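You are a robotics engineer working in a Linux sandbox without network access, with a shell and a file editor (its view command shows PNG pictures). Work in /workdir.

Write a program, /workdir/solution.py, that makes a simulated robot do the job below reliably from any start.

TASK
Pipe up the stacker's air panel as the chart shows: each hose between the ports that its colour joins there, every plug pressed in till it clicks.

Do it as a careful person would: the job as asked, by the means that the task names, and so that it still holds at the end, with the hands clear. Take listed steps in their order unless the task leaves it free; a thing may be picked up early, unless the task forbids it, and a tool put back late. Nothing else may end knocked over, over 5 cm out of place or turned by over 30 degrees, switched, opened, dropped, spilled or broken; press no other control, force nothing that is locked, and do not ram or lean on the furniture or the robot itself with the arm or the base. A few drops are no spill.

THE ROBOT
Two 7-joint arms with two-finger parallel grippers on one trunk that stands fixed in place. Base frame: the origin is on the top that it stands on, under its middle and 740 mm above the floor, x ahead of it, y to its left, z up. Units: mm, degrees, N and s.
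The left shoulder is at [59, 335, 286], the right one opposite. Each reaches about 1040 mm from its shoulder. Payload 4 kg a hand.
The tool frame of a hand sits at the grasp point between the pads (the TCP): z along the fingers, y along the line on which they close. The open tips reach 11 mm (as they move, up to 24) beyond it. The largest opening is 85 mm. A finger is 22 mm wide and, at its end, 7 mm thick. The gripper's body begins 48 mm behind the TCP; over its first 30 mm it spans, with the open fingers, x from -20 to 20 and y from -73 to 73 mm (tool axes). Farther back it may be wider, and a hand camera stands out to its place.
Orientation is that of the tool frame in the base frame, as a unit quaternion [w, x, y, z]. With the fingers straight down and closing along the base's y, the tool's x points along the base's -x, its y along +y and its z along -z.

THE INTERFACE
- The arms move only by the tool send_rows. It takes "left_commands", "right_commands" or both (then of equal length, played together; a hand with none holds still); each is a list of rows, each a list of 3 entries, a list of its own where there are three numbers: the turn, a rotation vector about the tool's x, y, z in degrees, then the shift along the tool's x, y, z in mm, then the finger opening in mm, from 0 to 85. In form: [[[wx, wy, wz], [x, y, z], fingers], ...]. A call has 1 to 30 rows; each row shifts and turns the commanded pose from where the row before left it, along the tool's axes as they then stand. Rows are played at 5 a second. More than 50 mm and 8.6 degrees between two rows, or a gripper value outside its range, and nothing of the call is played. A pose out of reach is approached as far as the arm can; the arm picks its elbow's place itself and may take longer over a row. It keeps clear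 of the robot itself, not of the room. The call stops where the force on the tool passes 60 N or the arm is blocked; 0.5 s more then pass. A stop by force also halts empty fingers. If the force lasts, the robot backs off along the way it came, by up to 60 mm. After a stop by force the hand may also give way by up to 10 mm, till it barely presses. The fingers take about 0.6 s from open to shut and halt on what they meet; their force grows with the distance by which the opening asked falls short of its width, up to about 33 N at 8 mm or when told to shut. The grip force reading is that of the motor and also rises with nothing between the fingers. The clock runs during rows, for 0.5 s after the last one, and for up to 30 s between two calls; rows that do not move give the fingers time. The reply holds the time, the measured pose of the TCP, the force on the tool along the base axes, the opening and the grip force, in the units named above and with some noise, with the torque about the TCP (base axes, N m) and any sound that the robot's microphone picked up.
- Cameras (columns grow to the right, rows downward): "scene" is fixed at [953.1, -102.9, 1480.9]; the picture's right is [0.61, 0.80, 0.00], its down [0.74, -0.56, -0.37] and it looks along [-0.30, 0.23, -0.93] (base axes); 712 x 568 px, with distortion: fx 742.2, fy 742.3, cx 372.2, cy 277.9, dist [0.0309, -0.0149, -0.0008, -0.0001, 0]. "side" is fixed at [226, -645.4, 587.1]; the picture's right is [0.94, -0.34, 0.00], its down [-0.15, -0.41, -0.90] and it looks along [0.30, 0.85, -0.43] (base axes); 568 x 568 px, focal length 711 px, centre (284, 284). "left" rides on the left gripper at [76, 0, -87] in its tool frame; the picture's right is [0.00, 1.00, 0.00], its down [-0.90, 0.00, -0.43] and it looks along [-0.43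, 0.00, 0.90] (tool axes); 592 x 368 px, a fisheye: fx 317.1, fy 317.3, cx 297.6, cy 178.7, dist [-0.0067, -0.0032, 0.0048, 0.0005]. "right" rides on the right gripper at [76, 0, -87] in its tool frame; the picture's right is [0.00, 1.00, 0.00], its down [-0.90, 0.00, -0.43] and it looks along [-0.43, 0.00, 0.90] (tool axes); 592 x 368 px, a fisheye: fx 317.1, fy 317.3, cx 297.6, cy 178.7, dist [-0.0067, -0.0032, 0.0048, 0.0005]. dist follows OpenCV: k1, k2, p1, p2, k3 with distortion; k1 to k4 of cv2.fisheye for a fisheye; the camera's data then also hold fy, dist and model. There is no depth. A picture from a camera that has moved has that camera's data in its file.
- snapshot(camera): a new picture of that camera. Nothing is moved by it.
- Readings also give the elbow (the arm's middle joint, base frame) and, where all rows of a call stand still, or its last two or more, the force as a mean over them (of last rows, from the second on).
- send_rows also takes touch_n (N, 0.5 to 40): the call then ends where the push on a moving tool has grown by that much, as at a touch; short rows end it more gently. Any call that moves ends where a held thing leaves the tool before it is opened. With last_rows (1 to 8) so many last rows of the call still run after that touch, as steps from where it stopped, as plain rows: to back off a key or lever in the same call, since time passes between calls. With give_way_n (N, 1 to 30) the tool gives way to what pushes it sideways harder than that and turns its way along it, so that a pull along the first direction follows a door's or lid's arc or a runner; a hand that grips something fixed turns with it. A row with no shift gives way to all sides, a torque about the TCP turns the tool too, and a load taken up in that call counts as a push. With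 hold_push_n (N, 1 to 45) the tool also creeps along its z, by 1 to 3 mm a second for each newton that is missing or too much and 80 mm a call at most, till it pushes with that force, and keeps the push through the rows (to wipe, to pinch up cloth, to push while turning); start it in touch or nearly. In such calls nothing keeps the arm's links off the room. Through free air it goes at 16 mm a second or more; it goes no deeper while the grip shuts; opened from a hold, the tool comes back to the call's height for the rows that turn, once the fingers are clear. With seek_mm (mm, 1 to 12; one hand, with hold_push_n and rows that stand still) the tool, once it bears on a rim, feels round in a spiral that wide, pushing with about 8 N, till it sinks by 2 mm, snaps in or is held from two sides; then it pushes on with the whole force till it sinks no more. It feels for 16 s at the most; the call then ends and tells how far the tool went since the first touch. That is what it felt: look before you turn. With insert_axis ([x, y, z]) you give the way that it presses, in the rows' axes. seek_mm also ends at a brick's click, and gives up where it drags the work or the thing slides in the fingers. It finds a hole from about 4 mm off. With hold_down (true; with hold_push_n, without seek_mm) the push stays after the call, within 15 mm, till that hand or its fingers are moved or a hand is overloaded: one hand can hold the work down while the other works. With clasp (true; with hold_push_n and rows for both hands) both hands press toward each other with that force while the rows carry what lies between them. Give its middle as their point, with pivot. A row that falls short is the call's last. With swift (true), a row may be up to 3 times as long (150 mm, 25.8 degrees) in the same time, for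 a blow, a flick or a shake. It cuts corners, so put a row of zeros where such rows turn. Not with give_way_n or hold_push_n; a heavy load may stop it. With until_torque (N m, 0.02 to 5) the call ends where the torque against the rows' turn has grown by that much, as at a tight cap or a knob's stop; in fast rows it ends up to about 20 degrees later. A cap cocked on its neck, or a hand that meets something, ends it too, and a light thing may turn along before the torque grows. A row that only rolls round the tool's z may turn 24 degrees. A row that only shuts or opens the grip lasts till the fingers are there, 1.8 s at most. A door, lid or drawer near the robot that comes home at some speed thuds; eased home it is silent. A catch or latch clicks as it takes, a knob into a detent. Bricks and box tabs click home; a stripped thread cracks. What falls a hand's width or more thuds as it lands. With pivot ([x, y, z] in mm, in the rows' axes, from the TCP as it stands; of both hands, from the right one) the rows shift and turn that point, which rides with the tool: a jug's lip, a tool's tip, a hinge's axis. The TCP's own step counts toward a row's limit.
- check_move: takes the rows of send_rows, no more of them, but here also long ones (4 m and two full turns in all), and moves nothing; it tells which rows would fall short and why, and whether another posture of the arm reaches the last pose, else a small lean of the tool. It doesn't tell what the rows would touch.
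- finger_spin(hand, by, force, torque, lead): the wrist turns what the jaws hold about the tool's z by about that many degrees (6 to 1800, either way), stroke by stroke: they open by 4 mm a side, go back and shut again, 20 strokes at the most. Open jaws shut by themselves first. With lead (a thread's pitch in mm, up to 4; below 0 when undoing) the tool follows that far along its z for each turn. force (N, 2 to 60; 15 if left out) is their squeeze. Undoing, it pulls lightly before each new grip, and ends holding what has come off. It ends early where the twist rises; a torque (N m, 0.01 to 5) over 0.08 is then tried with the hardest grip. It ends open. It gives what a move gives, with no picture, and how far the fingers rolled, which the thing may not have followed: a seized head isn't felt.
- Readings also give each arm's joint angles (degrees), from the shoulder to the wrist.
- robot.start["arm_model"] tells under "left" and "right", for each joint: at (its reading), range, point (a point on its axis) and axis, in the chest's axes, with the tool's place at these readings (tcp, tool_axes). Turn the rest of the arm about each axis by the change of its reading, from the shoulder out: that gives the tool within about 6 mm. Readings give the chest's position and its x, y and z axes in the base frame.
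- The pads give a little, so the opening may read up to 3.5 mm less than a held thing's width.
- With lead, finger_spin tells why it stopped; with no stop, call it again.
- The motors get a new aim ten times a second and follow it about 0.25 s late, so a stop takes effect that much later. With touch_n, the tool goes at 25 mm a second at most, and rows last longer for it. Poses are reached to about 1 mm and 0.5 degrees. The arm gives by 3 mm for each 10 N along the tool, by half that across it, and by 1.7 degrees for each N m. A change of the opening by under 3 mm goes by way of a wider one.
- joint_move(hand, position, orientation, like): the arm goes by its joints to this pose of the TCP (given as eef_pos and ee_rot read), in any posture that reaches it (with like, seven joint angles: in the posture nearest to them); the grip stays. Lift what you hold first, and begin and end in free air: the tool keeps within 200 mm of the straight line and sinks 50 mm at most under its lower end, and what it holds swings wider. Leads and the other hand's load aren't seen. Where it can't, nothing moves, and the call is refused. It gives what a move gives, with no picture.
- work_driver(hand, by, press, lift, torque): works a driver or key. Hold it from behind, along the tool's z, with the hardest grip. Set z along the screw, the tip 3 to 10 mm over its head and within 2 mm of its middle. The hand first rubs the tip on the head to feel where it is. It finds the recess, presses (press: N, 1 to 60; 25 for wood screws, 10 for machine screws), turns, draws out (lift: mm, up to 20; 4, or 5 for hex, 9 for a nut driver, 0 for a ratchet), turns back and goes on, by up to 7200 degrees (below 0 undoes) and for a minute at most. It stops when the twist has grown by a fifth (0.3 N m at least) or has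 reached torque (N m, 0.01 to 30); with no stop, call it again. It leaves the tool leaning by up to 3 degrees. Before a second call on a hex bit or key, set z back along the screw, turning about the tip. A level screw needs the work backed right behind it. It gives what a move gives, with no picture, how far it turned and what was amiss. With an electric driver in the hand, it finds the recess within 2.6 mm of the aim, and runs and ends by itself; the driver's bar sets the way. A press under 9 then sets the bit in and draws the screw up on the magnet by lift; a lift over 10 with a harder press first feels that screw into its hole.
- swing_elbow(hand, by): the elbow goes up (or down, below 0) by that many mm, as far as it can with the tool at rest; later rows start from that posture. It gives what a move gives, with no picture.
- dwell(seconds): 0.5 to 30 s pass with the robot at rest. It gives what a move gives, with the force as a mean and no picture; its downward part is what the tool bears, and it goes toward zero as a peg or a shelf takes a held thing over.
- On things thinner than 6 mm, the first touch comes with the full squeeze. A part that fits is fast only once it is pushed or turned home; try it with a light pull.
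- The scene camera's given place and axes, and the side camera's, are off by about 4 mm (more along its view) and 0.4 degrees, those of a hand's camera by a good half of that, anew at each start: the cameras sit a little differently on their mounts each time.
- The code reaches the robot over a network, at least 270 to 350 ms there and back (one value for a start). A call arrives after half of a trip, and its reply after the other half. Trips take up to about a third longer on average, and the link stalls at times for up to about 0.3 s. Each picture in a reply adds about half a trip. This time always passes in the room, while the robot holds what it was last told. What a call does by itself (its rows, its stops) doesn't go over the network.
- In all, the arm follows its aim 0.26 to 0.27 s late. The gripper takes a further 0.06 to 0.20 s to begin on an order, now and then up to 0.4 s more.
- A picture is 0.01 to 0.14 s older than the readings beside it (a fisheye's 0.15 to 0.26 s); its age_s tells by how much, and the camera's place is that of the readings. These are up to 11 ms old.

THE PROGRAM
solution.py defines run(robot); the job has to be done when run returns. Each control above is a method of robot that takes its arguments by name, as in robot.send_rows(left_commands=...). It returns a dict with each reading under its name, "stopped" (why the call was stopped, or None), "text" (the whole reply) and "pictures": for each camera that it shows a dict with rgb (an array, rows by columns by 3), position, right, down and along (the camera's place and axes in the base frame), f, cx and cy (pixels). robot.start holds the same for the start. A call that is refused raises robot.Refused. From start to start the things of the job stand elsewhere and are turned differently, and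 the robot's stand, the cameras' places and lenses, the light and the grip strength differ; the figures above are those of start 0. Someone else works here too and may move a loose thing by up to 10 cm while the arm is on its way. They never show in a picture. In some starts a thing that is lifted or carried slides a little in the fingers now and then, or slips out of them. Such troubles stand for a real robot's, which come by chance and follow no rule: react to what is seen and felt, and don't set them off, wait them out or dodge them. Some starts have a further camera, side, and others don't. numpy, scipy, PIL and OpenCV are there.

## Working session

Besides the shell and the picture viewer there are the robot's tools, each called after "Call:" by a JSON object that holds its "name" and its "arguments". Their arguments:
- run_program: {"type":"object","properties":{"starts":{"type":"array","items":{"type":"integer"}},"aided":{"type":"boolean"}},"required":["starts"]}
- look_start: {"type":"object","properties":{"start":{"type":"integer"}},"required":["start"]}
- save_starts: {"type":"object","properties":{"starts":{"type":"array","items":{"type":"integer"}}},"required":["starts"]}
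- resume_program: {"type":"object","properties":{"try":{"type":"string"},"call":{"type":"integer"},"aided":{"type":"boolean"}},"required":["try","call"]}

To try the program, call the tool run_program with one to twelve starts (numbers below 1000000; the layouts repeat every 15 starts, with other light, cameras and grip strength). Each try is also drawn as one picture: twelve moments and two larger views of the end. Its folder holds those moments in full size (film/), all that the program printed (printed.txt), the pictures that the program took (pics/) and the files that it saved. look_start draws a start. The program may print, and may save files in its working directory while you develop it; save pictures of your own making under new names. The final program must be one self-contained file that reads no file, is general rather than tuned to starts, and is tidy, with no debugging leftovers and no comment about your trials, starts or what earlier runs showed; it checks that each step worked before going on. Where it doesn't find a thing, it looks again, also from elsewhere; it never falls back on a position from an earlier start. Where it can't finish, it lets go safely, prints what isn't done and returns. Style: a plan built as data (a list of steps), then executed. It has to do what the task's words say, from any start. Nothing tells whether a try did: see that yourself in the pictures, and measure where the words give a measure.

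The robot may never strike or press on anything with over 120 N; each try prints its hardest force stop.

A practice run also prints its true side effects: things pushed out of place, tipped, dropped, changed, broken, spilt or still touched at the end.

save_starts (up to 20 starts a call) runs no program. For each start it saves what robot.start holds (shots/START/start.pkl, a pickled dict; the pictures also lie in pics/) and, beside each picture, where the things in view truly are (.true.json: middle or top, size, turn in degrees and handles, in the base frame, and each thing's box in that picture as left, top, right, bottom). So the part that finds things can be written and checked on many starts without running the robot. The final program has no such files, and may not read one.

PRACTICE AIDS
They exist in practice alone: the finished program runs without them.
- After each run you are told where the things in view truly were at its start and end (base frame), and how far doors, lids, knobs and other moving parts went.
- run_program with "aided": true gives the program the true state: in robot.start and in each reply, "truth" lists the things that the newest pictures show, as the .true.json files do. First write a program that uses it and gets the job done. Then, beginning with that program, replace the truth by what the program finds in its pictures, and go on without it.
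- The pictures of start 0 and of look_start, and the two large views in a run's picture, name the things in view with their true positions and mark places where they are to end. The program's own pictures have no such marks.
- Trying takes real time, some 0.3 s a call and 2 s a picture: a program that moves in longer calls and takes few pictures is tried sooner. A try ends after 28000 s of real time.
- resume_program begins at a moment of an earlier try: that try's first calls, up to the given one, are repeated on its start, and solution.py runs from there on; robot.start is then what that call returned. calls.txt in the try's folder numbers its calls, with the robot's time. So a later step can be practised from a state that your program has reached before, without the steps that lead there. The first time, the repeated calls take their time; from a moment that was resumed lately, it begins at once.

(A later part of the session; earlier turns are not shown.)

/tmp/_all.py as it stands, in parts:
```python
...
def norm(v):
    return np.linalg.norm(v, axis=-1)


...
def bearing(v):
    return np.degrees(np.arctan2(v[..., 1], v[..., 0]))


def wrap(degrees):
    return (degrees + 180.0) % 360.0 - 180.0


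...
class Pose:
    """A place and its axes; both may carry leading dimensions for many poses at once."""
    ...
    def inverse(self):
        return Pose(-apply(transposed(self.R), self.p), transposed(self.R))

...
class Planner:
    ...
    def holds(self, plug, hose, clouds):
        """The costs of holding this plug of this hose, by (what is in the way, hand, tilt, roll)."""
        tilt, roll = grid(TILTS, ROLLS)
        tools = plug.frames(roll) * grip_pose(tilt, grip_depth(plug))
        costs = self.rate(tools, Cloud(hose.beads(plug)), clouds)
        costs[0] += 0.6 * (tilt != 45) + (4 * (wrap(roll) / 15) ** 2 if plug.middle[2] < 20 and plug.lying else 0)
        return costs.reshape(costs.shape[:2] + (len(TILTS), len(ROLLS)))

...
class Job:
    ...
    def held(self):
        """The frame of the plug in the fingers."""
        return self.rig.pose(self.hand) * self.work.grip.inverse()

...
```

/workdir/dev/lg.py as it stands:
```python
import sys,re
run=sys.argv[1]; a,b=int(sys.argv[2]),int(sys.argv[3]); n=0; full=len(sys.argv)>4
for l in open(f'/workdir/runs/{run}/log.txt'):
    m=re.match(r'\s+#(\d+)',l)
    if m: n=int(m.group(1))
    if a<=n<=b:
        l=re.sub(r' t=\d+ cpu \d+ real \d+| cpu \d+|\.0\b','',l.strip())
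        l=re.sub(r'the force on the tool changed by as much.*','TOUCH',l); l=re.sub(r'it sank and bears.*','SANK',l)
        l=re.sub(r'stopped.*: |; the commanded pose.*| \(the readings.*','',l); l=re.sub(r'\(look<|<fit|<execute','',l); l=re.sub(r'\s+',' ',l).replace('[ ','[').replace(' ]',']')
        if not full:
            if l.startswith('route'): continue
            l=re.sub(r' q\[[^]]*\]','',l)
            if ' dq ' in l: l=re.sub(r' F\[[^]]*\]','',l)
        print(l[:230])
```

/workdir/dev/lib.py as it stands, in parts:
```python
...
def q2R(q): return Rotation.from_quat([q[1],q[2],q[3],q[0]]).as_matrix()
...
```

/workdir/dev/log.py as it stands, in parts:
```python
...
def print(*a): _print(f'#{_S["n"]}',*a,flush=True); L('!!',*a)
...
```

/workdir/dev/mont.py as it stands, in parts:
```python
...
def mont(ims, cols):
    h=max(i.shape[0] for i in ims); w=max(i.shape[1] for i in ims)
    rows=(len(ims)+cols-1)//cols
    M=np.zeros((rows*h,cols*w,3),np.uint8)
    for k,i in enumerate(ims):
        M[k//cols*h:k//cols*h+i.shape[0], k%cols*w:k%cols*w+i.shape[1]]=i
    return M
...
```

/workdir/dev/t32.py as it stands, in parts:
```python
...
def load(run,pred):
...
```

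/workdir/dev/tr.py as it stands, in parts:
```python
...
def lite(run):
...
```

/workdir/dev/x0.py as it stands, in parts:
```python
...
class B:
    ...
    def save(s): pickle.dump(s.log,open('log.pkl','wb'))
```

View /workdir/dev/m1.png

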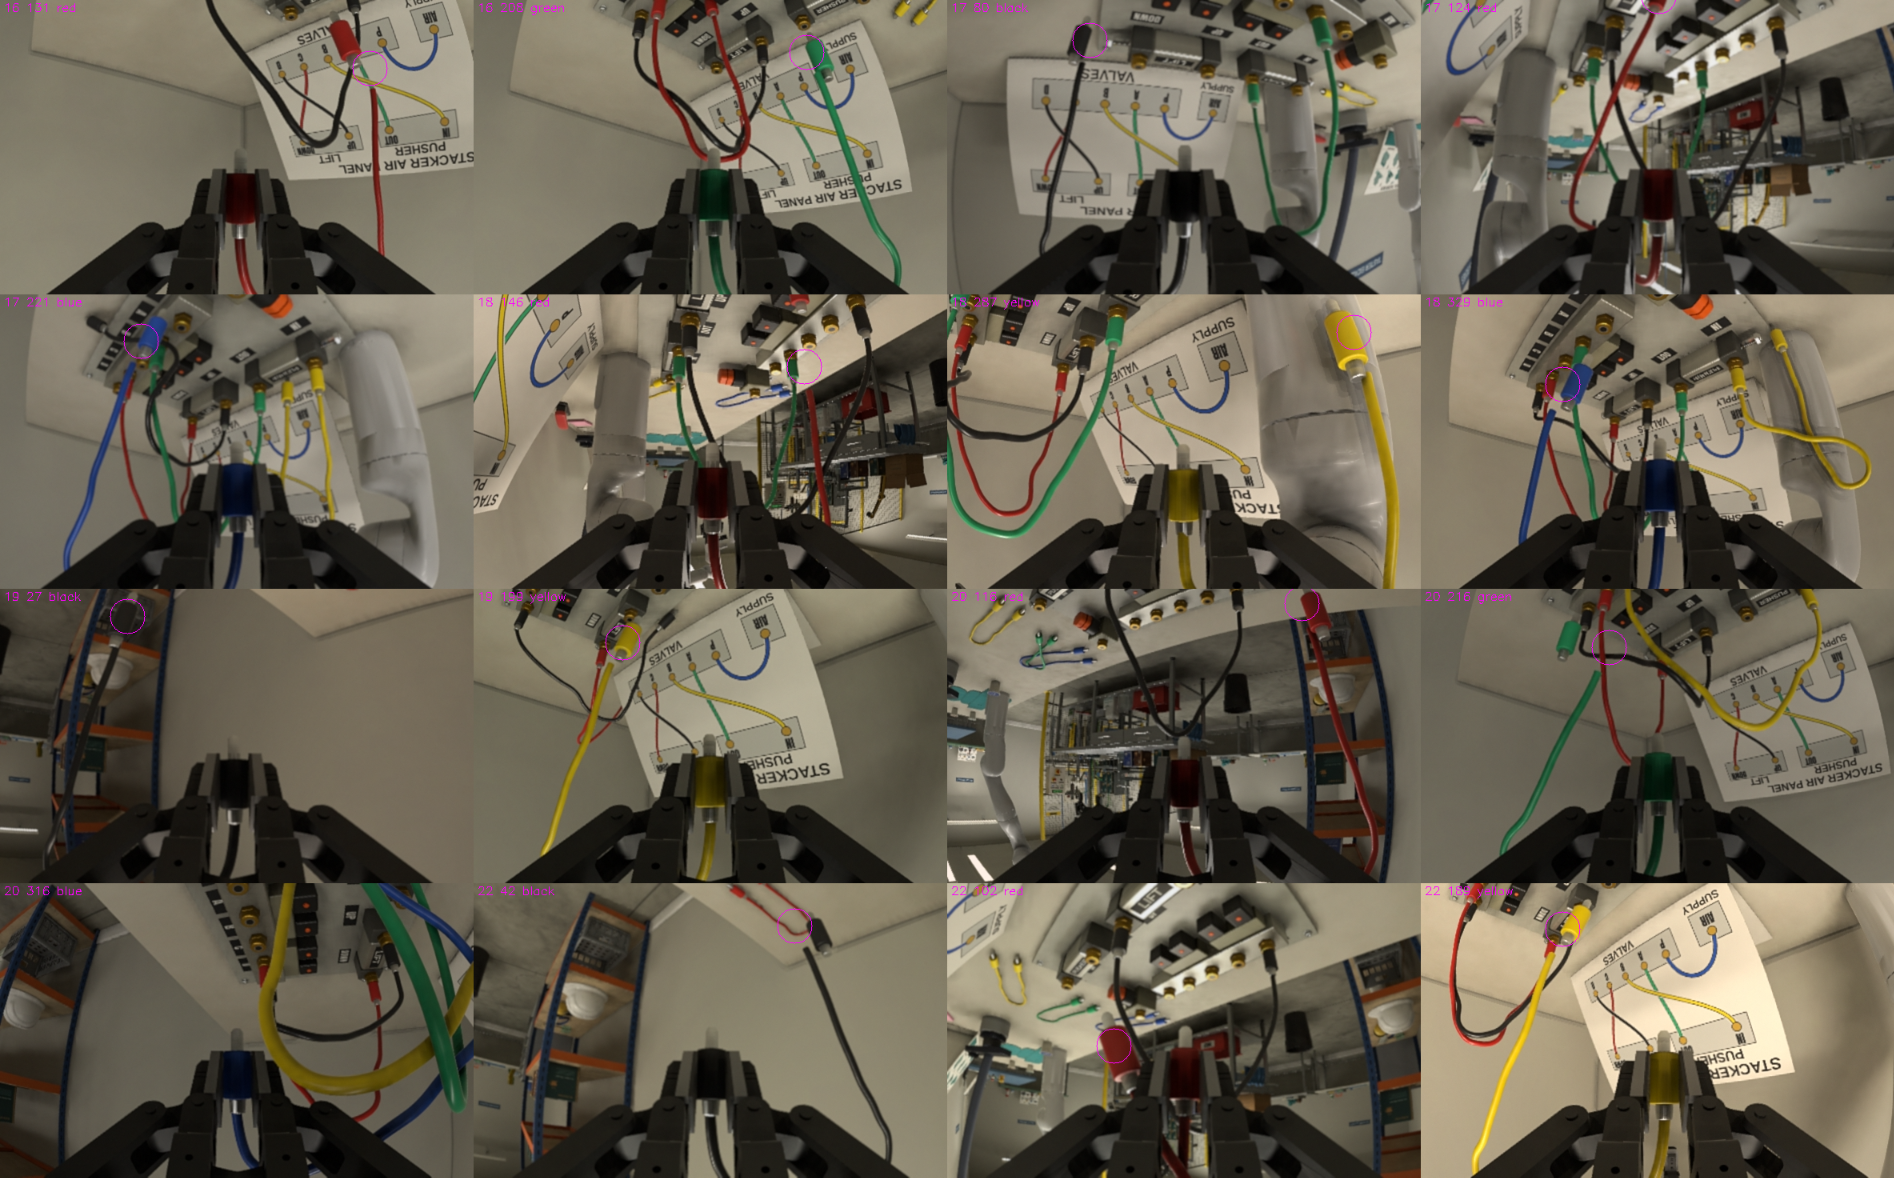

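```bash
cd /workdir/dev; cat > t33.py <<'E'
from tr import *
for run in sorted(glob.glob('/workdir/runs/012_*')):
    run=os.path.basename(run); D=lite(run); out=[]
    for i,d in enumerate(D):
        if not d['who'].startswith('look<hanging') or D[i+1]['who'].startswith('look<hanging'): continue
        col=d['state']['col']; n=d['now']; c=d['cam']; F=Pose(np.array(n[c+'_eef_pos']),q2R(n[c+'_ee_rot']))*Pose(*d['state']['grip']).inverse(); held=F.p; b0=bearing(F.R[:,0])
        def rel(e,p):
            t=[t for t in e['truth'] if t['name']==col+' hose plug' and norm(np.array(t['centre'])[:2]-p[:2])>12]
            return t and (np.array(t[0]['centre'])-p,t[0]['tilt'],t[0]['centre'][2])
        a=rel(d,held); e=next((e for e in D[i+1:] if e['state']['grip'] is None and rel(e,held)),None); b=e and rel(e,held)
        if a and b: out.append(f"{d['n']}{col[:3]} h{held[2]:.0f} (r{norm(a[0][:2]):.0f} z{a[0][2]:.0f} b{wrap(bearing(a[0])-b0):.0f})>(r{norm(b[0][:2]):.0f} b{wrap(bearing(b[0])-b0):.0f} z{b[2]} t{b[1]})")
    print(run[-2:],' | '.join(out))
E
python t33.py
```

```text
16 41bla h282 (r83 z-115 b-102)>(r75 b-103 z24.0 t3) | 131red h282 (r133 z-108 b-115)>(r65 b-111 z32.0 t8) | 208gre h282 (r75 z-111 b-101)>(r66 b-101 z32.0 t5) | 251yel h372 (r89 z-117 b93)>(r72 b93 z32.0 t6) | 362blu h295 (r82 z-112 b95)>(r74 b94 z32.0 t5)
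17 28gre h211 (r85 z-109 b-102)>(r60 b-88 z32.0 t9) | 80bla h202 (r99 z-129 b122)>(r78 b114 z32.0 t1) | 124red h211 (r54 z-179 b-179)>(r56 b-179 z31.0 t19) | 187yel h211 (r87 z-107 b140)>(r49 b142 z67.0 t8) | 221blu h215 (r82 z-120 b106)>(r73 b109 z32.0 t6)
18 27gre h212 (r76 z-106 b-97)>(r75 b-96 z32.0 t1) | 75bla h202 (r76 z-111 b98)>(r71 b89 z24.0 t5) | 146red h212 (r104 z-102 b-128)>(r249 b-94 z9.0 t87) | 188red h211 (r91 z-112 b-117)>(r65 b-122 z32.0 t10) | 287yel h211 (r95 z-74 b-63)>(r61 b-61 z25.0 t4) | 329blu h215 (r76 z-78 b108)>(r52 b101 z31.0 t12)
19 27bla h362 (r80 z-112 b93)>(r66 b117 z24.0 t10) | 141red h202 (r80 z-113 b74)>(r74 b75 z24.0 t4) | 199yel h291 (r82 z-117 b110)>(r70 b106 z32.0 t5) | 232gre h201 (r79 z-107 b-101)>(r77 b-99 z32.0 t1) | 271blu h282 (r82 z-114 b99)>(r79 b102 z24.0 t5)
20 49bla h281 (r85 z-119 b-112)>(r72 b-111 z24.0 t6) | 116red h292 (r91 z-131 b-94)>(r74 b-103 z32.0 t4) | 172yel h211 (r78 z-119 b105)>(r74 b106 z32.0 t4) | 216gre h281 (r37 z-99 b104)>(r69 b107 z32.0 t4) | 316blu h201 (r120 z-182 b6)>(r127 b1 z14.0 t58)
22 42bla h362 (r73 z-124 b-108)>(r78 b-102 z24.0 t3) | 102red h212 (r35 z-14 b85)>(r64 b40 z94.0 t34) | 189yel h291 (r81 z-114 b102)>(r69 b97 z32.0 t4) | 234gre h282 (r77 z-107 b-108)>(r70 b-101 z32.0 t1) | 275blu h361 (r82 z-115 b96)>(r78 b98 z24.0 t1)
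23 50bla h201 (r79 z-112 b-117)>(r72 b-114 z24.0 t6) | 142red h201 (r59 z-145 b160)>(r74 b157 z31.0 t12) | 222yel h291 (r66 z-123 b120)>(r79 b114 z32.0 t5) | 298gre h281 (r88 z-153 b-117)>(r65 b105 z31.0 t12) | 358blu h216 (r34 z-181 b-46)>(r41 b-73 z40.0 t51)
25 54bla h361 (r93 z-123 b88)>(r86 b91 z24.0 t3) | 123red h371 (r85 z-143 b173)>(r93 b174 z24.0 t4) | 195yel h210 (r77 z-115 b106)>(r59 b102 z32.0 t10) | 240gre h282 (r68 z-159 b142)>(r60 b114 z55.0 t17) | 298blu h202 (r82 z-122 b94)>(r197 b45 z9.0 t87) | 336blu h282 (r84 z-179 b89)>(r77 b94 z23.0 t17)
26 51bla h361 (r59 z-116 b-101)>(r75 b-103 z24.0 t3) | 149yel h212 (r80 z-112 b103)>(r75 b102 z32.0 t6) | 205gre h202 (r95 z-122 b103)>(r75 b99 z32.0 t5) | 257blu h215 (r52 z-116 b174)>(r19 b150 z71.0 t22)
27 102bla h201 (r34 z-23 b62)>(r57 b-108 z31.0 t19) | 176red h281 (r33 z-107 b-90)>(r36 b-85 z57.0 t11) | 229yel h212 (r67 z-115 b105)>(r69 b99 z32.0 t4) | 271gre h282 (r81 z-113 b-105)>(r74 b-104 z32.0 t1) | 317blu h361 (r79 z-116 b104)>(r69 b104 z24.0 t9)
28 25gre h212 (r76 z-103 b-92)>(r71 b-90 z32.0 t3) | 66yel h282 (r115 z-227 b-166)>(r94 b-156 z30.0 t26) | 191blu h216 (r84 z-111 b93)>(r77 b96 z32.0 t4) | 234bla h201 (r75 z-109 b94)>(r79 b100 z24.0 t5) | 284red h292 (r86 z-120 b93)>(r78 b96 z24.0 t7)
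29 24gre h211 (r184 z-190 b-112)>(r155 b-129 z23.0 t21) | 109yel h282 (r152 z-211 b127)>(r25 b179 z80.0 t21) | 202blu h216 (r57 z-124 b33)>(r115 b29 z55.0 t1) | 248bla h201 (r89 z-130 b-105)>(r80 b-105 z32.0 t1) | 303red h212 (r88 z-121 b-116)>(r77 b-107 z32.0 t8)
```

```bash
cd /workdir/dev; cat > t34.py <<'E'
from t32 import *
ims=[]
for run,ns in [a.split(':') for a in sys.argv[1:]]:
    ns=[int(x) for x in ns.split(',')]
    for v in load(run if '_' in run else '012_start'+run,lambda d:d['n'] in ns):
        im=v.raw.copy()
        if v.cam=='scene': im=im[60:428,60:652].copy()
        ims.append(cv2.putText(im,f"{run[-2:]} {v.n} {v.cam}",(4,14),0,.5,(255,0,255),1))
save('m1',cv2.resize(mont(ims,3 if len(ims)<=9 else 4),None,fx=.8,fy=.8,interpolation=cv2.INTER_AREA))
E
python lg.py 012_start29 12 26 | cut -c1-170; python lg.py 012_start17 113 126 | cut -c1-170
```

```text
#12 look scene (scene<find_hoses<g) true []
hoses
blue ['[311.5 192.2 8.] ax[-8 100 0] m0.86 v0', '[343.8 183. 8.] ax[42 91 0] m0.61 v1f']
green ['[288.7 265.2 7.9] ax[-4 100 0] m0.72 v1f', '[238.3 258.2 7.9] ax[-5 100 1] m0.74 v1f']
yellow ['[180.2 258.6 8.] ax[-45 89 0] m0.81 v0', '[148.9 249.9 8.] ax[-34 94 0] m0.79 v0']
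red ['[375.4 739. 8.] ax[7 -100 0] m0.84 v1f', '[327.5 734.7 8.] ax[8 -100 0] m0.77 v1f']
black ['[275.9 772.5 8.] ax[-4 -100 0] m0.93 v1f', '[228.5 773.8 8.] ax[-2 -100 0] m0.71 v1f']
order ('green', 'yellow', 'blue', 'black', 'red')
== fit green
refresh
#13 l dq 0 p[312. 252.4 69.7] w85.3
#14 look left look_at<look_anew) true [([287, 268, 8], -178, 90), ([236, 261, 8], -177, 90)]
refresh [288.6 265. 7.6] ax[-5 100 0] m1.17 v2f err[1.5 -1.5 -0.4] tilt 90/90 | [238.1 258. 7.8] ax[-5 100 0] m1.10 v2f err[2. -1.5 -0.2] tilt 90/90
first_plug green left cost 6 tilt 45 plug [-281.7 53.9 7.8] x-from -177 -> OUT from -30 bend -90 top 113
#15 l rows 1 p[312. 252.8 69.7] F[-0.2 0.1 -0.5] w32
#16 l dq 1 p[241.6 197.8 74.7] w32
#17 look left refresh<g) true [([287, 268, 8], -178, 90), ([236, 261, 8], -177, 90)]
refresh [288.6 265.2 7.9] ax[-4 100 0] m1.17 v3f err[1.5 -1.3 -0.1] tilt 90/90 | [238.1 258.2 8.] ax[-5 100 0] m1.15 v3f err[2. -1.3 -0.] tilt 90/90
#18 l rows 7 touch=12 p[238.4 232. 40.9] F[0.4 -0.1 0.2] w32
#19 l rows 6 touch=6 p[239.5 247.4 25.3] F[0. 0.4 -0.1] w32
#20 l rows 1 p[239.3 247.2 25.5] F[-0.2 0.1 0.4] w16.2
#21 look left take<seat_first) true [([286, 268, 8], -178, 90), ([239, 261, 8], -179, 90)]
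in-hand err (n,y,a) [0. 0.3 1.2] tilt believed 90 true 90
#22 l rows 7 p[239. 247.3 130.7] F[-0.3 -0.8 -0.4] w16.2
#23 l dq 1 p[150. 490. 222.3] w16.2
#24 look left hanging<g) true [([254, 330, 21], 75, 34), ([141, 475, 208], 143, 1)]
in-hand err (n,y,a) [-0. -0.2 1.7] tilt believed 0 true 1
hanging None true rel [112.8 -144.9 -190.2] az -52 None
turn False OUT from -30 bend -90 finish 1.3
#25 l rows 8 p[151.5 487.3 108.3] F[0.8 -0.8 -0.4] w16.2
miss [1.4 -2.4 1.8] 0.3deg
#26 look left press_in<seat_first) true [([195, 329, 23], 99, 18), ([142, 472, 95], 143, 1)]
in-hand err (n,y,a) [-0.4 -0.6 0.8] tilt believed 0 true 1
seat tool z [150.1 489.7 82.5]
#113 look scene (scene<seat_second) true [([140, 546, 70], 15, 2), ([289, 630, 61], -64, 2)]
== fit red
refresh
#114 l dq 0 p[292.3 745.3 87.3] w32.6
#115 look left look_at<look_anew) true [([317, 748, 8], -169, 90), ([269, 738, 8], -169, 90)]
refresh [315.3 750.4 7.9] ax[19 -98 -1] m0.92 v2f err[-1.4 0.9 -0.1] tilt 90/90 | [268. 741.3 8.] ax[20 -98 0] m0.83 v2f err[-0.8 1.9 -0.] tilt 90/90
first_plug red left cost 11.3 tilt 35 plug [209.9 -26.4 7.9] x-from -169 -> DOWN from 30 bend -90 top 113
#116 l dq 1 p[311.3 770.3 102.4] w32.6
#117 look left refresh<g) true [([317, 748, 8], -169, 90), ([269, 738, 8], -169, 90)]
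refresh [315.2 750.6 8.] ax[19 -98 0] m1.15 v3f err[-1.6 1.1 -0.] tilt 90/90
#118 l rows 7 touch=12 p[313. 761.6 46.8] F[0.2 -0.4 0.4] w32.6
miss [-0.2 0.9 -1.4] 0.3deg
#119 l rows 6 touch=6 p[313.9 757.9 27.9] F[-0.1 0.2 -0.5] w32.6
miss [-0. 1. 1.4] 0.3deg
#120 l rows 1 p[314. 758. 28.4] F[0. 0. 0.5] w15.9
#121 look left take<seat_first) true [([316, 747, 8], -170, 90), ([269, 738, 8], -169, 90)]
in-hand err (n,y,a) [0. 0.1 2.2] tilt believed 90 true 90
#122 l rows 7 p[313.8 757. 132.2] F[0.4 -0.3 0.4] w15.9
#123 l dq 1 p[129.2 653.5 218.9] w15.9
#124 look left hanging<g) true [([139, 636, 208], 34, 2), ([167, 589, 32], -97, 19)]
in-hand err (n,y,a) [0.4 -0.2 1.9] tilt believed 0 true 2
hanging None true rel [27.7 -46.8 -179.4] az -59 None
turn False DOWN from 30 bend -90 finish 0.4
#125 l rows 8 p[127.9 653.7 101.9] F[-0.2 0.1 0.4] w15.9
miss [-0.8 0.6 -1.1] 0.2deg
#126 look left press_in<seat_first) true [([138, 636, 91], 34, 2), ([169, 588, 32], -35, 21)]
in-hand err (n,y,a) [0.1 -0.2 1.9] tilt believed 0 true 2
seat tool z [128.7 653.1 79.]
```

```bash
cd /workdir/dev; cat > t35.py <<'E'
import sys,re,glob,os
import numpy as np
for run in sorted(glob.glob(f'/workdir/runs/{sys.argv[1]}*')):
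    n=0; who=''; holds=[]
    for l in open(run+'/log.txt'):
        m=re.match(r'\s+#(\d+) look \w+ \(look<(\w+)',l)
        if m: n,who=int(m[1]),m[2]
        m=re.search(r'in-hand err \(n,y,a\) \[(.*?)\] tilt believed (\d+) true (\d+)',l)
        if m:
            e=np.array(m[1].split(),float); b=int(m[2]); t=int(m[3]); b=min(b,180-b); t=min(t,180-t)
            if who=='take': holds.append([])
            if holds: holds[-1].append((n,e,t-b))
    out=[]
    for h in holds:
        if max(np.abs(e-h[0][1]).max() for _,e,_ in h)>2 or max(abs(t) for *_,t in h)>5 or max(np.abs(e).max() for _,e,_ in h)>3.5:
            out.append(' '.join(f"#{n}({e[0]:.0f},{e[2]:.0f},t{t})" for n,e,t in h))
    print(run[-2:],len(holds),' | '.join(out))
E
python t35.py 012; python lg.py 012_start25 290 330 | cut -c1-160 | grep -v refresh
```

```text
16 17 
17 12 #294(-2,1,t-7)
18 13 
19 13 
20 14 #259(0,1,t-8) | #307(3,1,t7) #316(3,1,t7) #318(2,1,t7) | #367(1,4,t-3) #371(1,4,t11) #381(0,-5,t3)
22 12 
23 14 
25 17 
26 15 
27 13 #313(0,1,t0) #317(-0,0,t3) #319(-0,0,t3) #329(1,-3,t2)
28 12 
29 12 #77(-7,0,t-1) #80(-7,0,t1) | #198(-0,1,t2) #202(-1,1,t8) #204(-1,1,t8)
#290 l rows 1 p[543.9 26.9 27.8] F[0. -0.1 0.2] w15.8
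txt stops so far: 1
#291 look left take<seat_first) true [([545, 36, 8], 170, 90), ([495, 43, 8], 172, 90)]
in-hand err (n,y,a) [-0.3 -0.1 0.9] tilt believed 91 true 90
#292 l rows 7 p[542.4 27.1 132.9] F[-0.1 0.7 -0.6] w15.8
txt stops so far: 1
#293 l dq 1 p[498.1 244.1 126.5] w15.8
txt stops so far: 1
#294 l dq 3 p[197.8 -114.4 211.2] w15.8
txt stops so far: 1
refused joint_move was refus from [47 13 -18 130 98 -11 64] to [36 29 1 120 90 48 39] w15.8 p[197.8 -114.4 211.2] -> [578. 245.3 208.1]
#296 l dq 1 p[451.6 10.9 180.] w15.8
txt stops so far: 1
#297 l dq 1 p[578.3 245.4 208.4] w15.8
txt stops so far: 1
#298 look left hanging<g) true [([596, 255, 199], -70, 2), ([641, 187, 80], -62, 12)]
in-hand err (n,y,a) [-0.5 -0.5 1.2] tilt believed 0 true 2
hanging None true rel [45.7 -68.2 -121.8] az -56 None
turn False P from 165 bend 90 finish 1.3
#299 l rows 8 p[579.2 245. 93.5] F[-0.6 -0.4 -1.1] w15.8
txt stops so far: 1
miss [1.2 -0.3 1.4] 0.4deg
#300 look left press_in<seat_first) true [([596, 255, 84], -70, 2), ([642, 185, 24], -63, 5)]
in-hand err (n,y,a) [0.1 0.3 1.5] tilt believed 0 true 2
seat tool z [578. 245.3 68.1]
#301 l rows 3 touch=8 p[577.4 245.6 83.5] F[0. 1. 0.] w15.8
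txt stops so far: 1
#302 l rows 7 touch=5 p[577. 245.1 75.5] F[0.7 -0.8 -1.3] w15.8 TOUCH
txt stops so far: 1
miss [-1. -0.2 4.4] 0.2deg
#303 l rows 4 hold_=16 p[577.6 245.5 71.6] F[-4.7 0.2 9.7] w15.8
txt stops so far: 1
#304 l rows 4 hold_=22 p[577.7 245.7 70.5] F[-7.6 0.8 19.5] w15.8
txt stops so far: 1
#305 l rows 4 hold_=30 p[577.6 245.7 70.3] F[-10.7 1.4 27.9] w15.8
txt stops so far: 1
#306 l rows 4 hold_=38 p[577.4 245.7 70.] F[-13.9 1.3 36.1] w15.8
txt stops so far: 1
#307 l rows 5 hold_=2 p[578.1 245.9 70.7] F[-2.7 1.5 9.4] w15.8
txt stops so far: 1
#308 l rows 12 touch=11 p[576.5 245.6 79.7] F[-0.2 0. 0.2] w15.5
txt stops so far: 1
miss [-1.6 -0.3 -3.] 0.5deg
#309 l rows 5 p[578. 244.8 92.3] F[0.3 0. -0.4] w15.5
txt stops so far: 1
#310 look left press_in<seat_first) true [([595, 255, 83], -70, 1), ([636, 193, 24], -66, 8)]
in-hand err (n,y,a) [-0.2 0.4 1.3] tilt believed 0 true 1
seat tool z [578. 245.3 68.1]
#311 l rows 3 touch=8 p[577.7 244.9 84.1] F[0.2 0.3 -0.5] w15.5
txt stops so far: 1
#312 l rows 7 touch=5 p[578.6 245. 79.6] F[-0.8 -0.6 -0.5] w15.5 TOUCH
txt stops so far: 1
miss [0.6 -0.3 8.5] 0.1deg
#313 l rows 4 hold_=16 seek_=9 p[576.7 245.5 70.] F[-2.8 -0.4 8.] w16.2 [[-2, 0.3, -9.5]] SANK
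txt stops so far: 1
#314 l rows 4 hold_=22 p[576.3 245.4 69.6] F[-6.8 0.1 16.8] w16.2
txt stops so far: 1
#315 l rows 4 hold_=30 p[576.2 245.3 69.5] F[-12.8 0.1 28.2] w16.2
txt stops so far: 1
#316 l rows 4 hold_=38 p[576.2 245.1 69.6] F[-15.8 -0. 36.2] w16.2
txt stops so far: 1
#317 l rows 5 hold_=2 p[576.7 245.4 70.3] F[-2.6 0.5 8.] w16.2
txt stops so far: 1
#318 l rows 12 touch=11 p[577. 245.5 80.3] F[-0.2 0.3 0.1] w16.2
txt stops so far: 1
miss [0.3 0.1 -2.] 0.0deg
#319 l rows 4 p[577.5 245. 92.8] F[0.3 -0.5 0.4] w16.2
txt stops so far: 1
!! fit the blue hose: the blue plug didn't click into P
#320 l rows 6 p[578.6 244.3 175.6] F[0.8 -0.6 1.1] w16.2
txt stops so far: 1
miss [1.1 -0.7 -1.] 0.0deg
#321 l dq 0 p[539.4 59.7 267.1] w16.2
txt stops so far: 1
#322 l rows 21 p[540. 58.3 42.4] F[0.6 -0.1 0.1] w16.2 thud
txt stops so far: 1
#323 l rows 4 touch=5 p[539.2 58.5 28.4] F[0.7 0.4 2.1] w16.2
txt stops so far: 1
#324 l rows 1 p[539.5 58.6 27.4] F[0.1 -0.2 0.5] w48.1
txt stops so far: 1
#325 l rows 6 p[512.6 33.2 80.2] F[0.6 -0.5 -0.5] w48.1
txt stops so far: 1
== fit blue
first_plug blue left cost 5.8 tilt 55 plug [-260.9 -100.3 8.2] x-from 0 -> P from 150 bend 90 top 113
#327 l rows 1 p[512.7 33.2 80.2] F[0.2 0.5 0.1] w32
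txt stops so far: 1
#328 l dq 1 p[493.7 12.6 64.] w32
txt stops so far: 1
#330 l rows 7 touch=12 p[522.5 39.2 35.6] F[0.3 -0.2 0.9] w32
txt stops so far: 1
miss [0.3 -1.4 -0.6] 0.2deg
```

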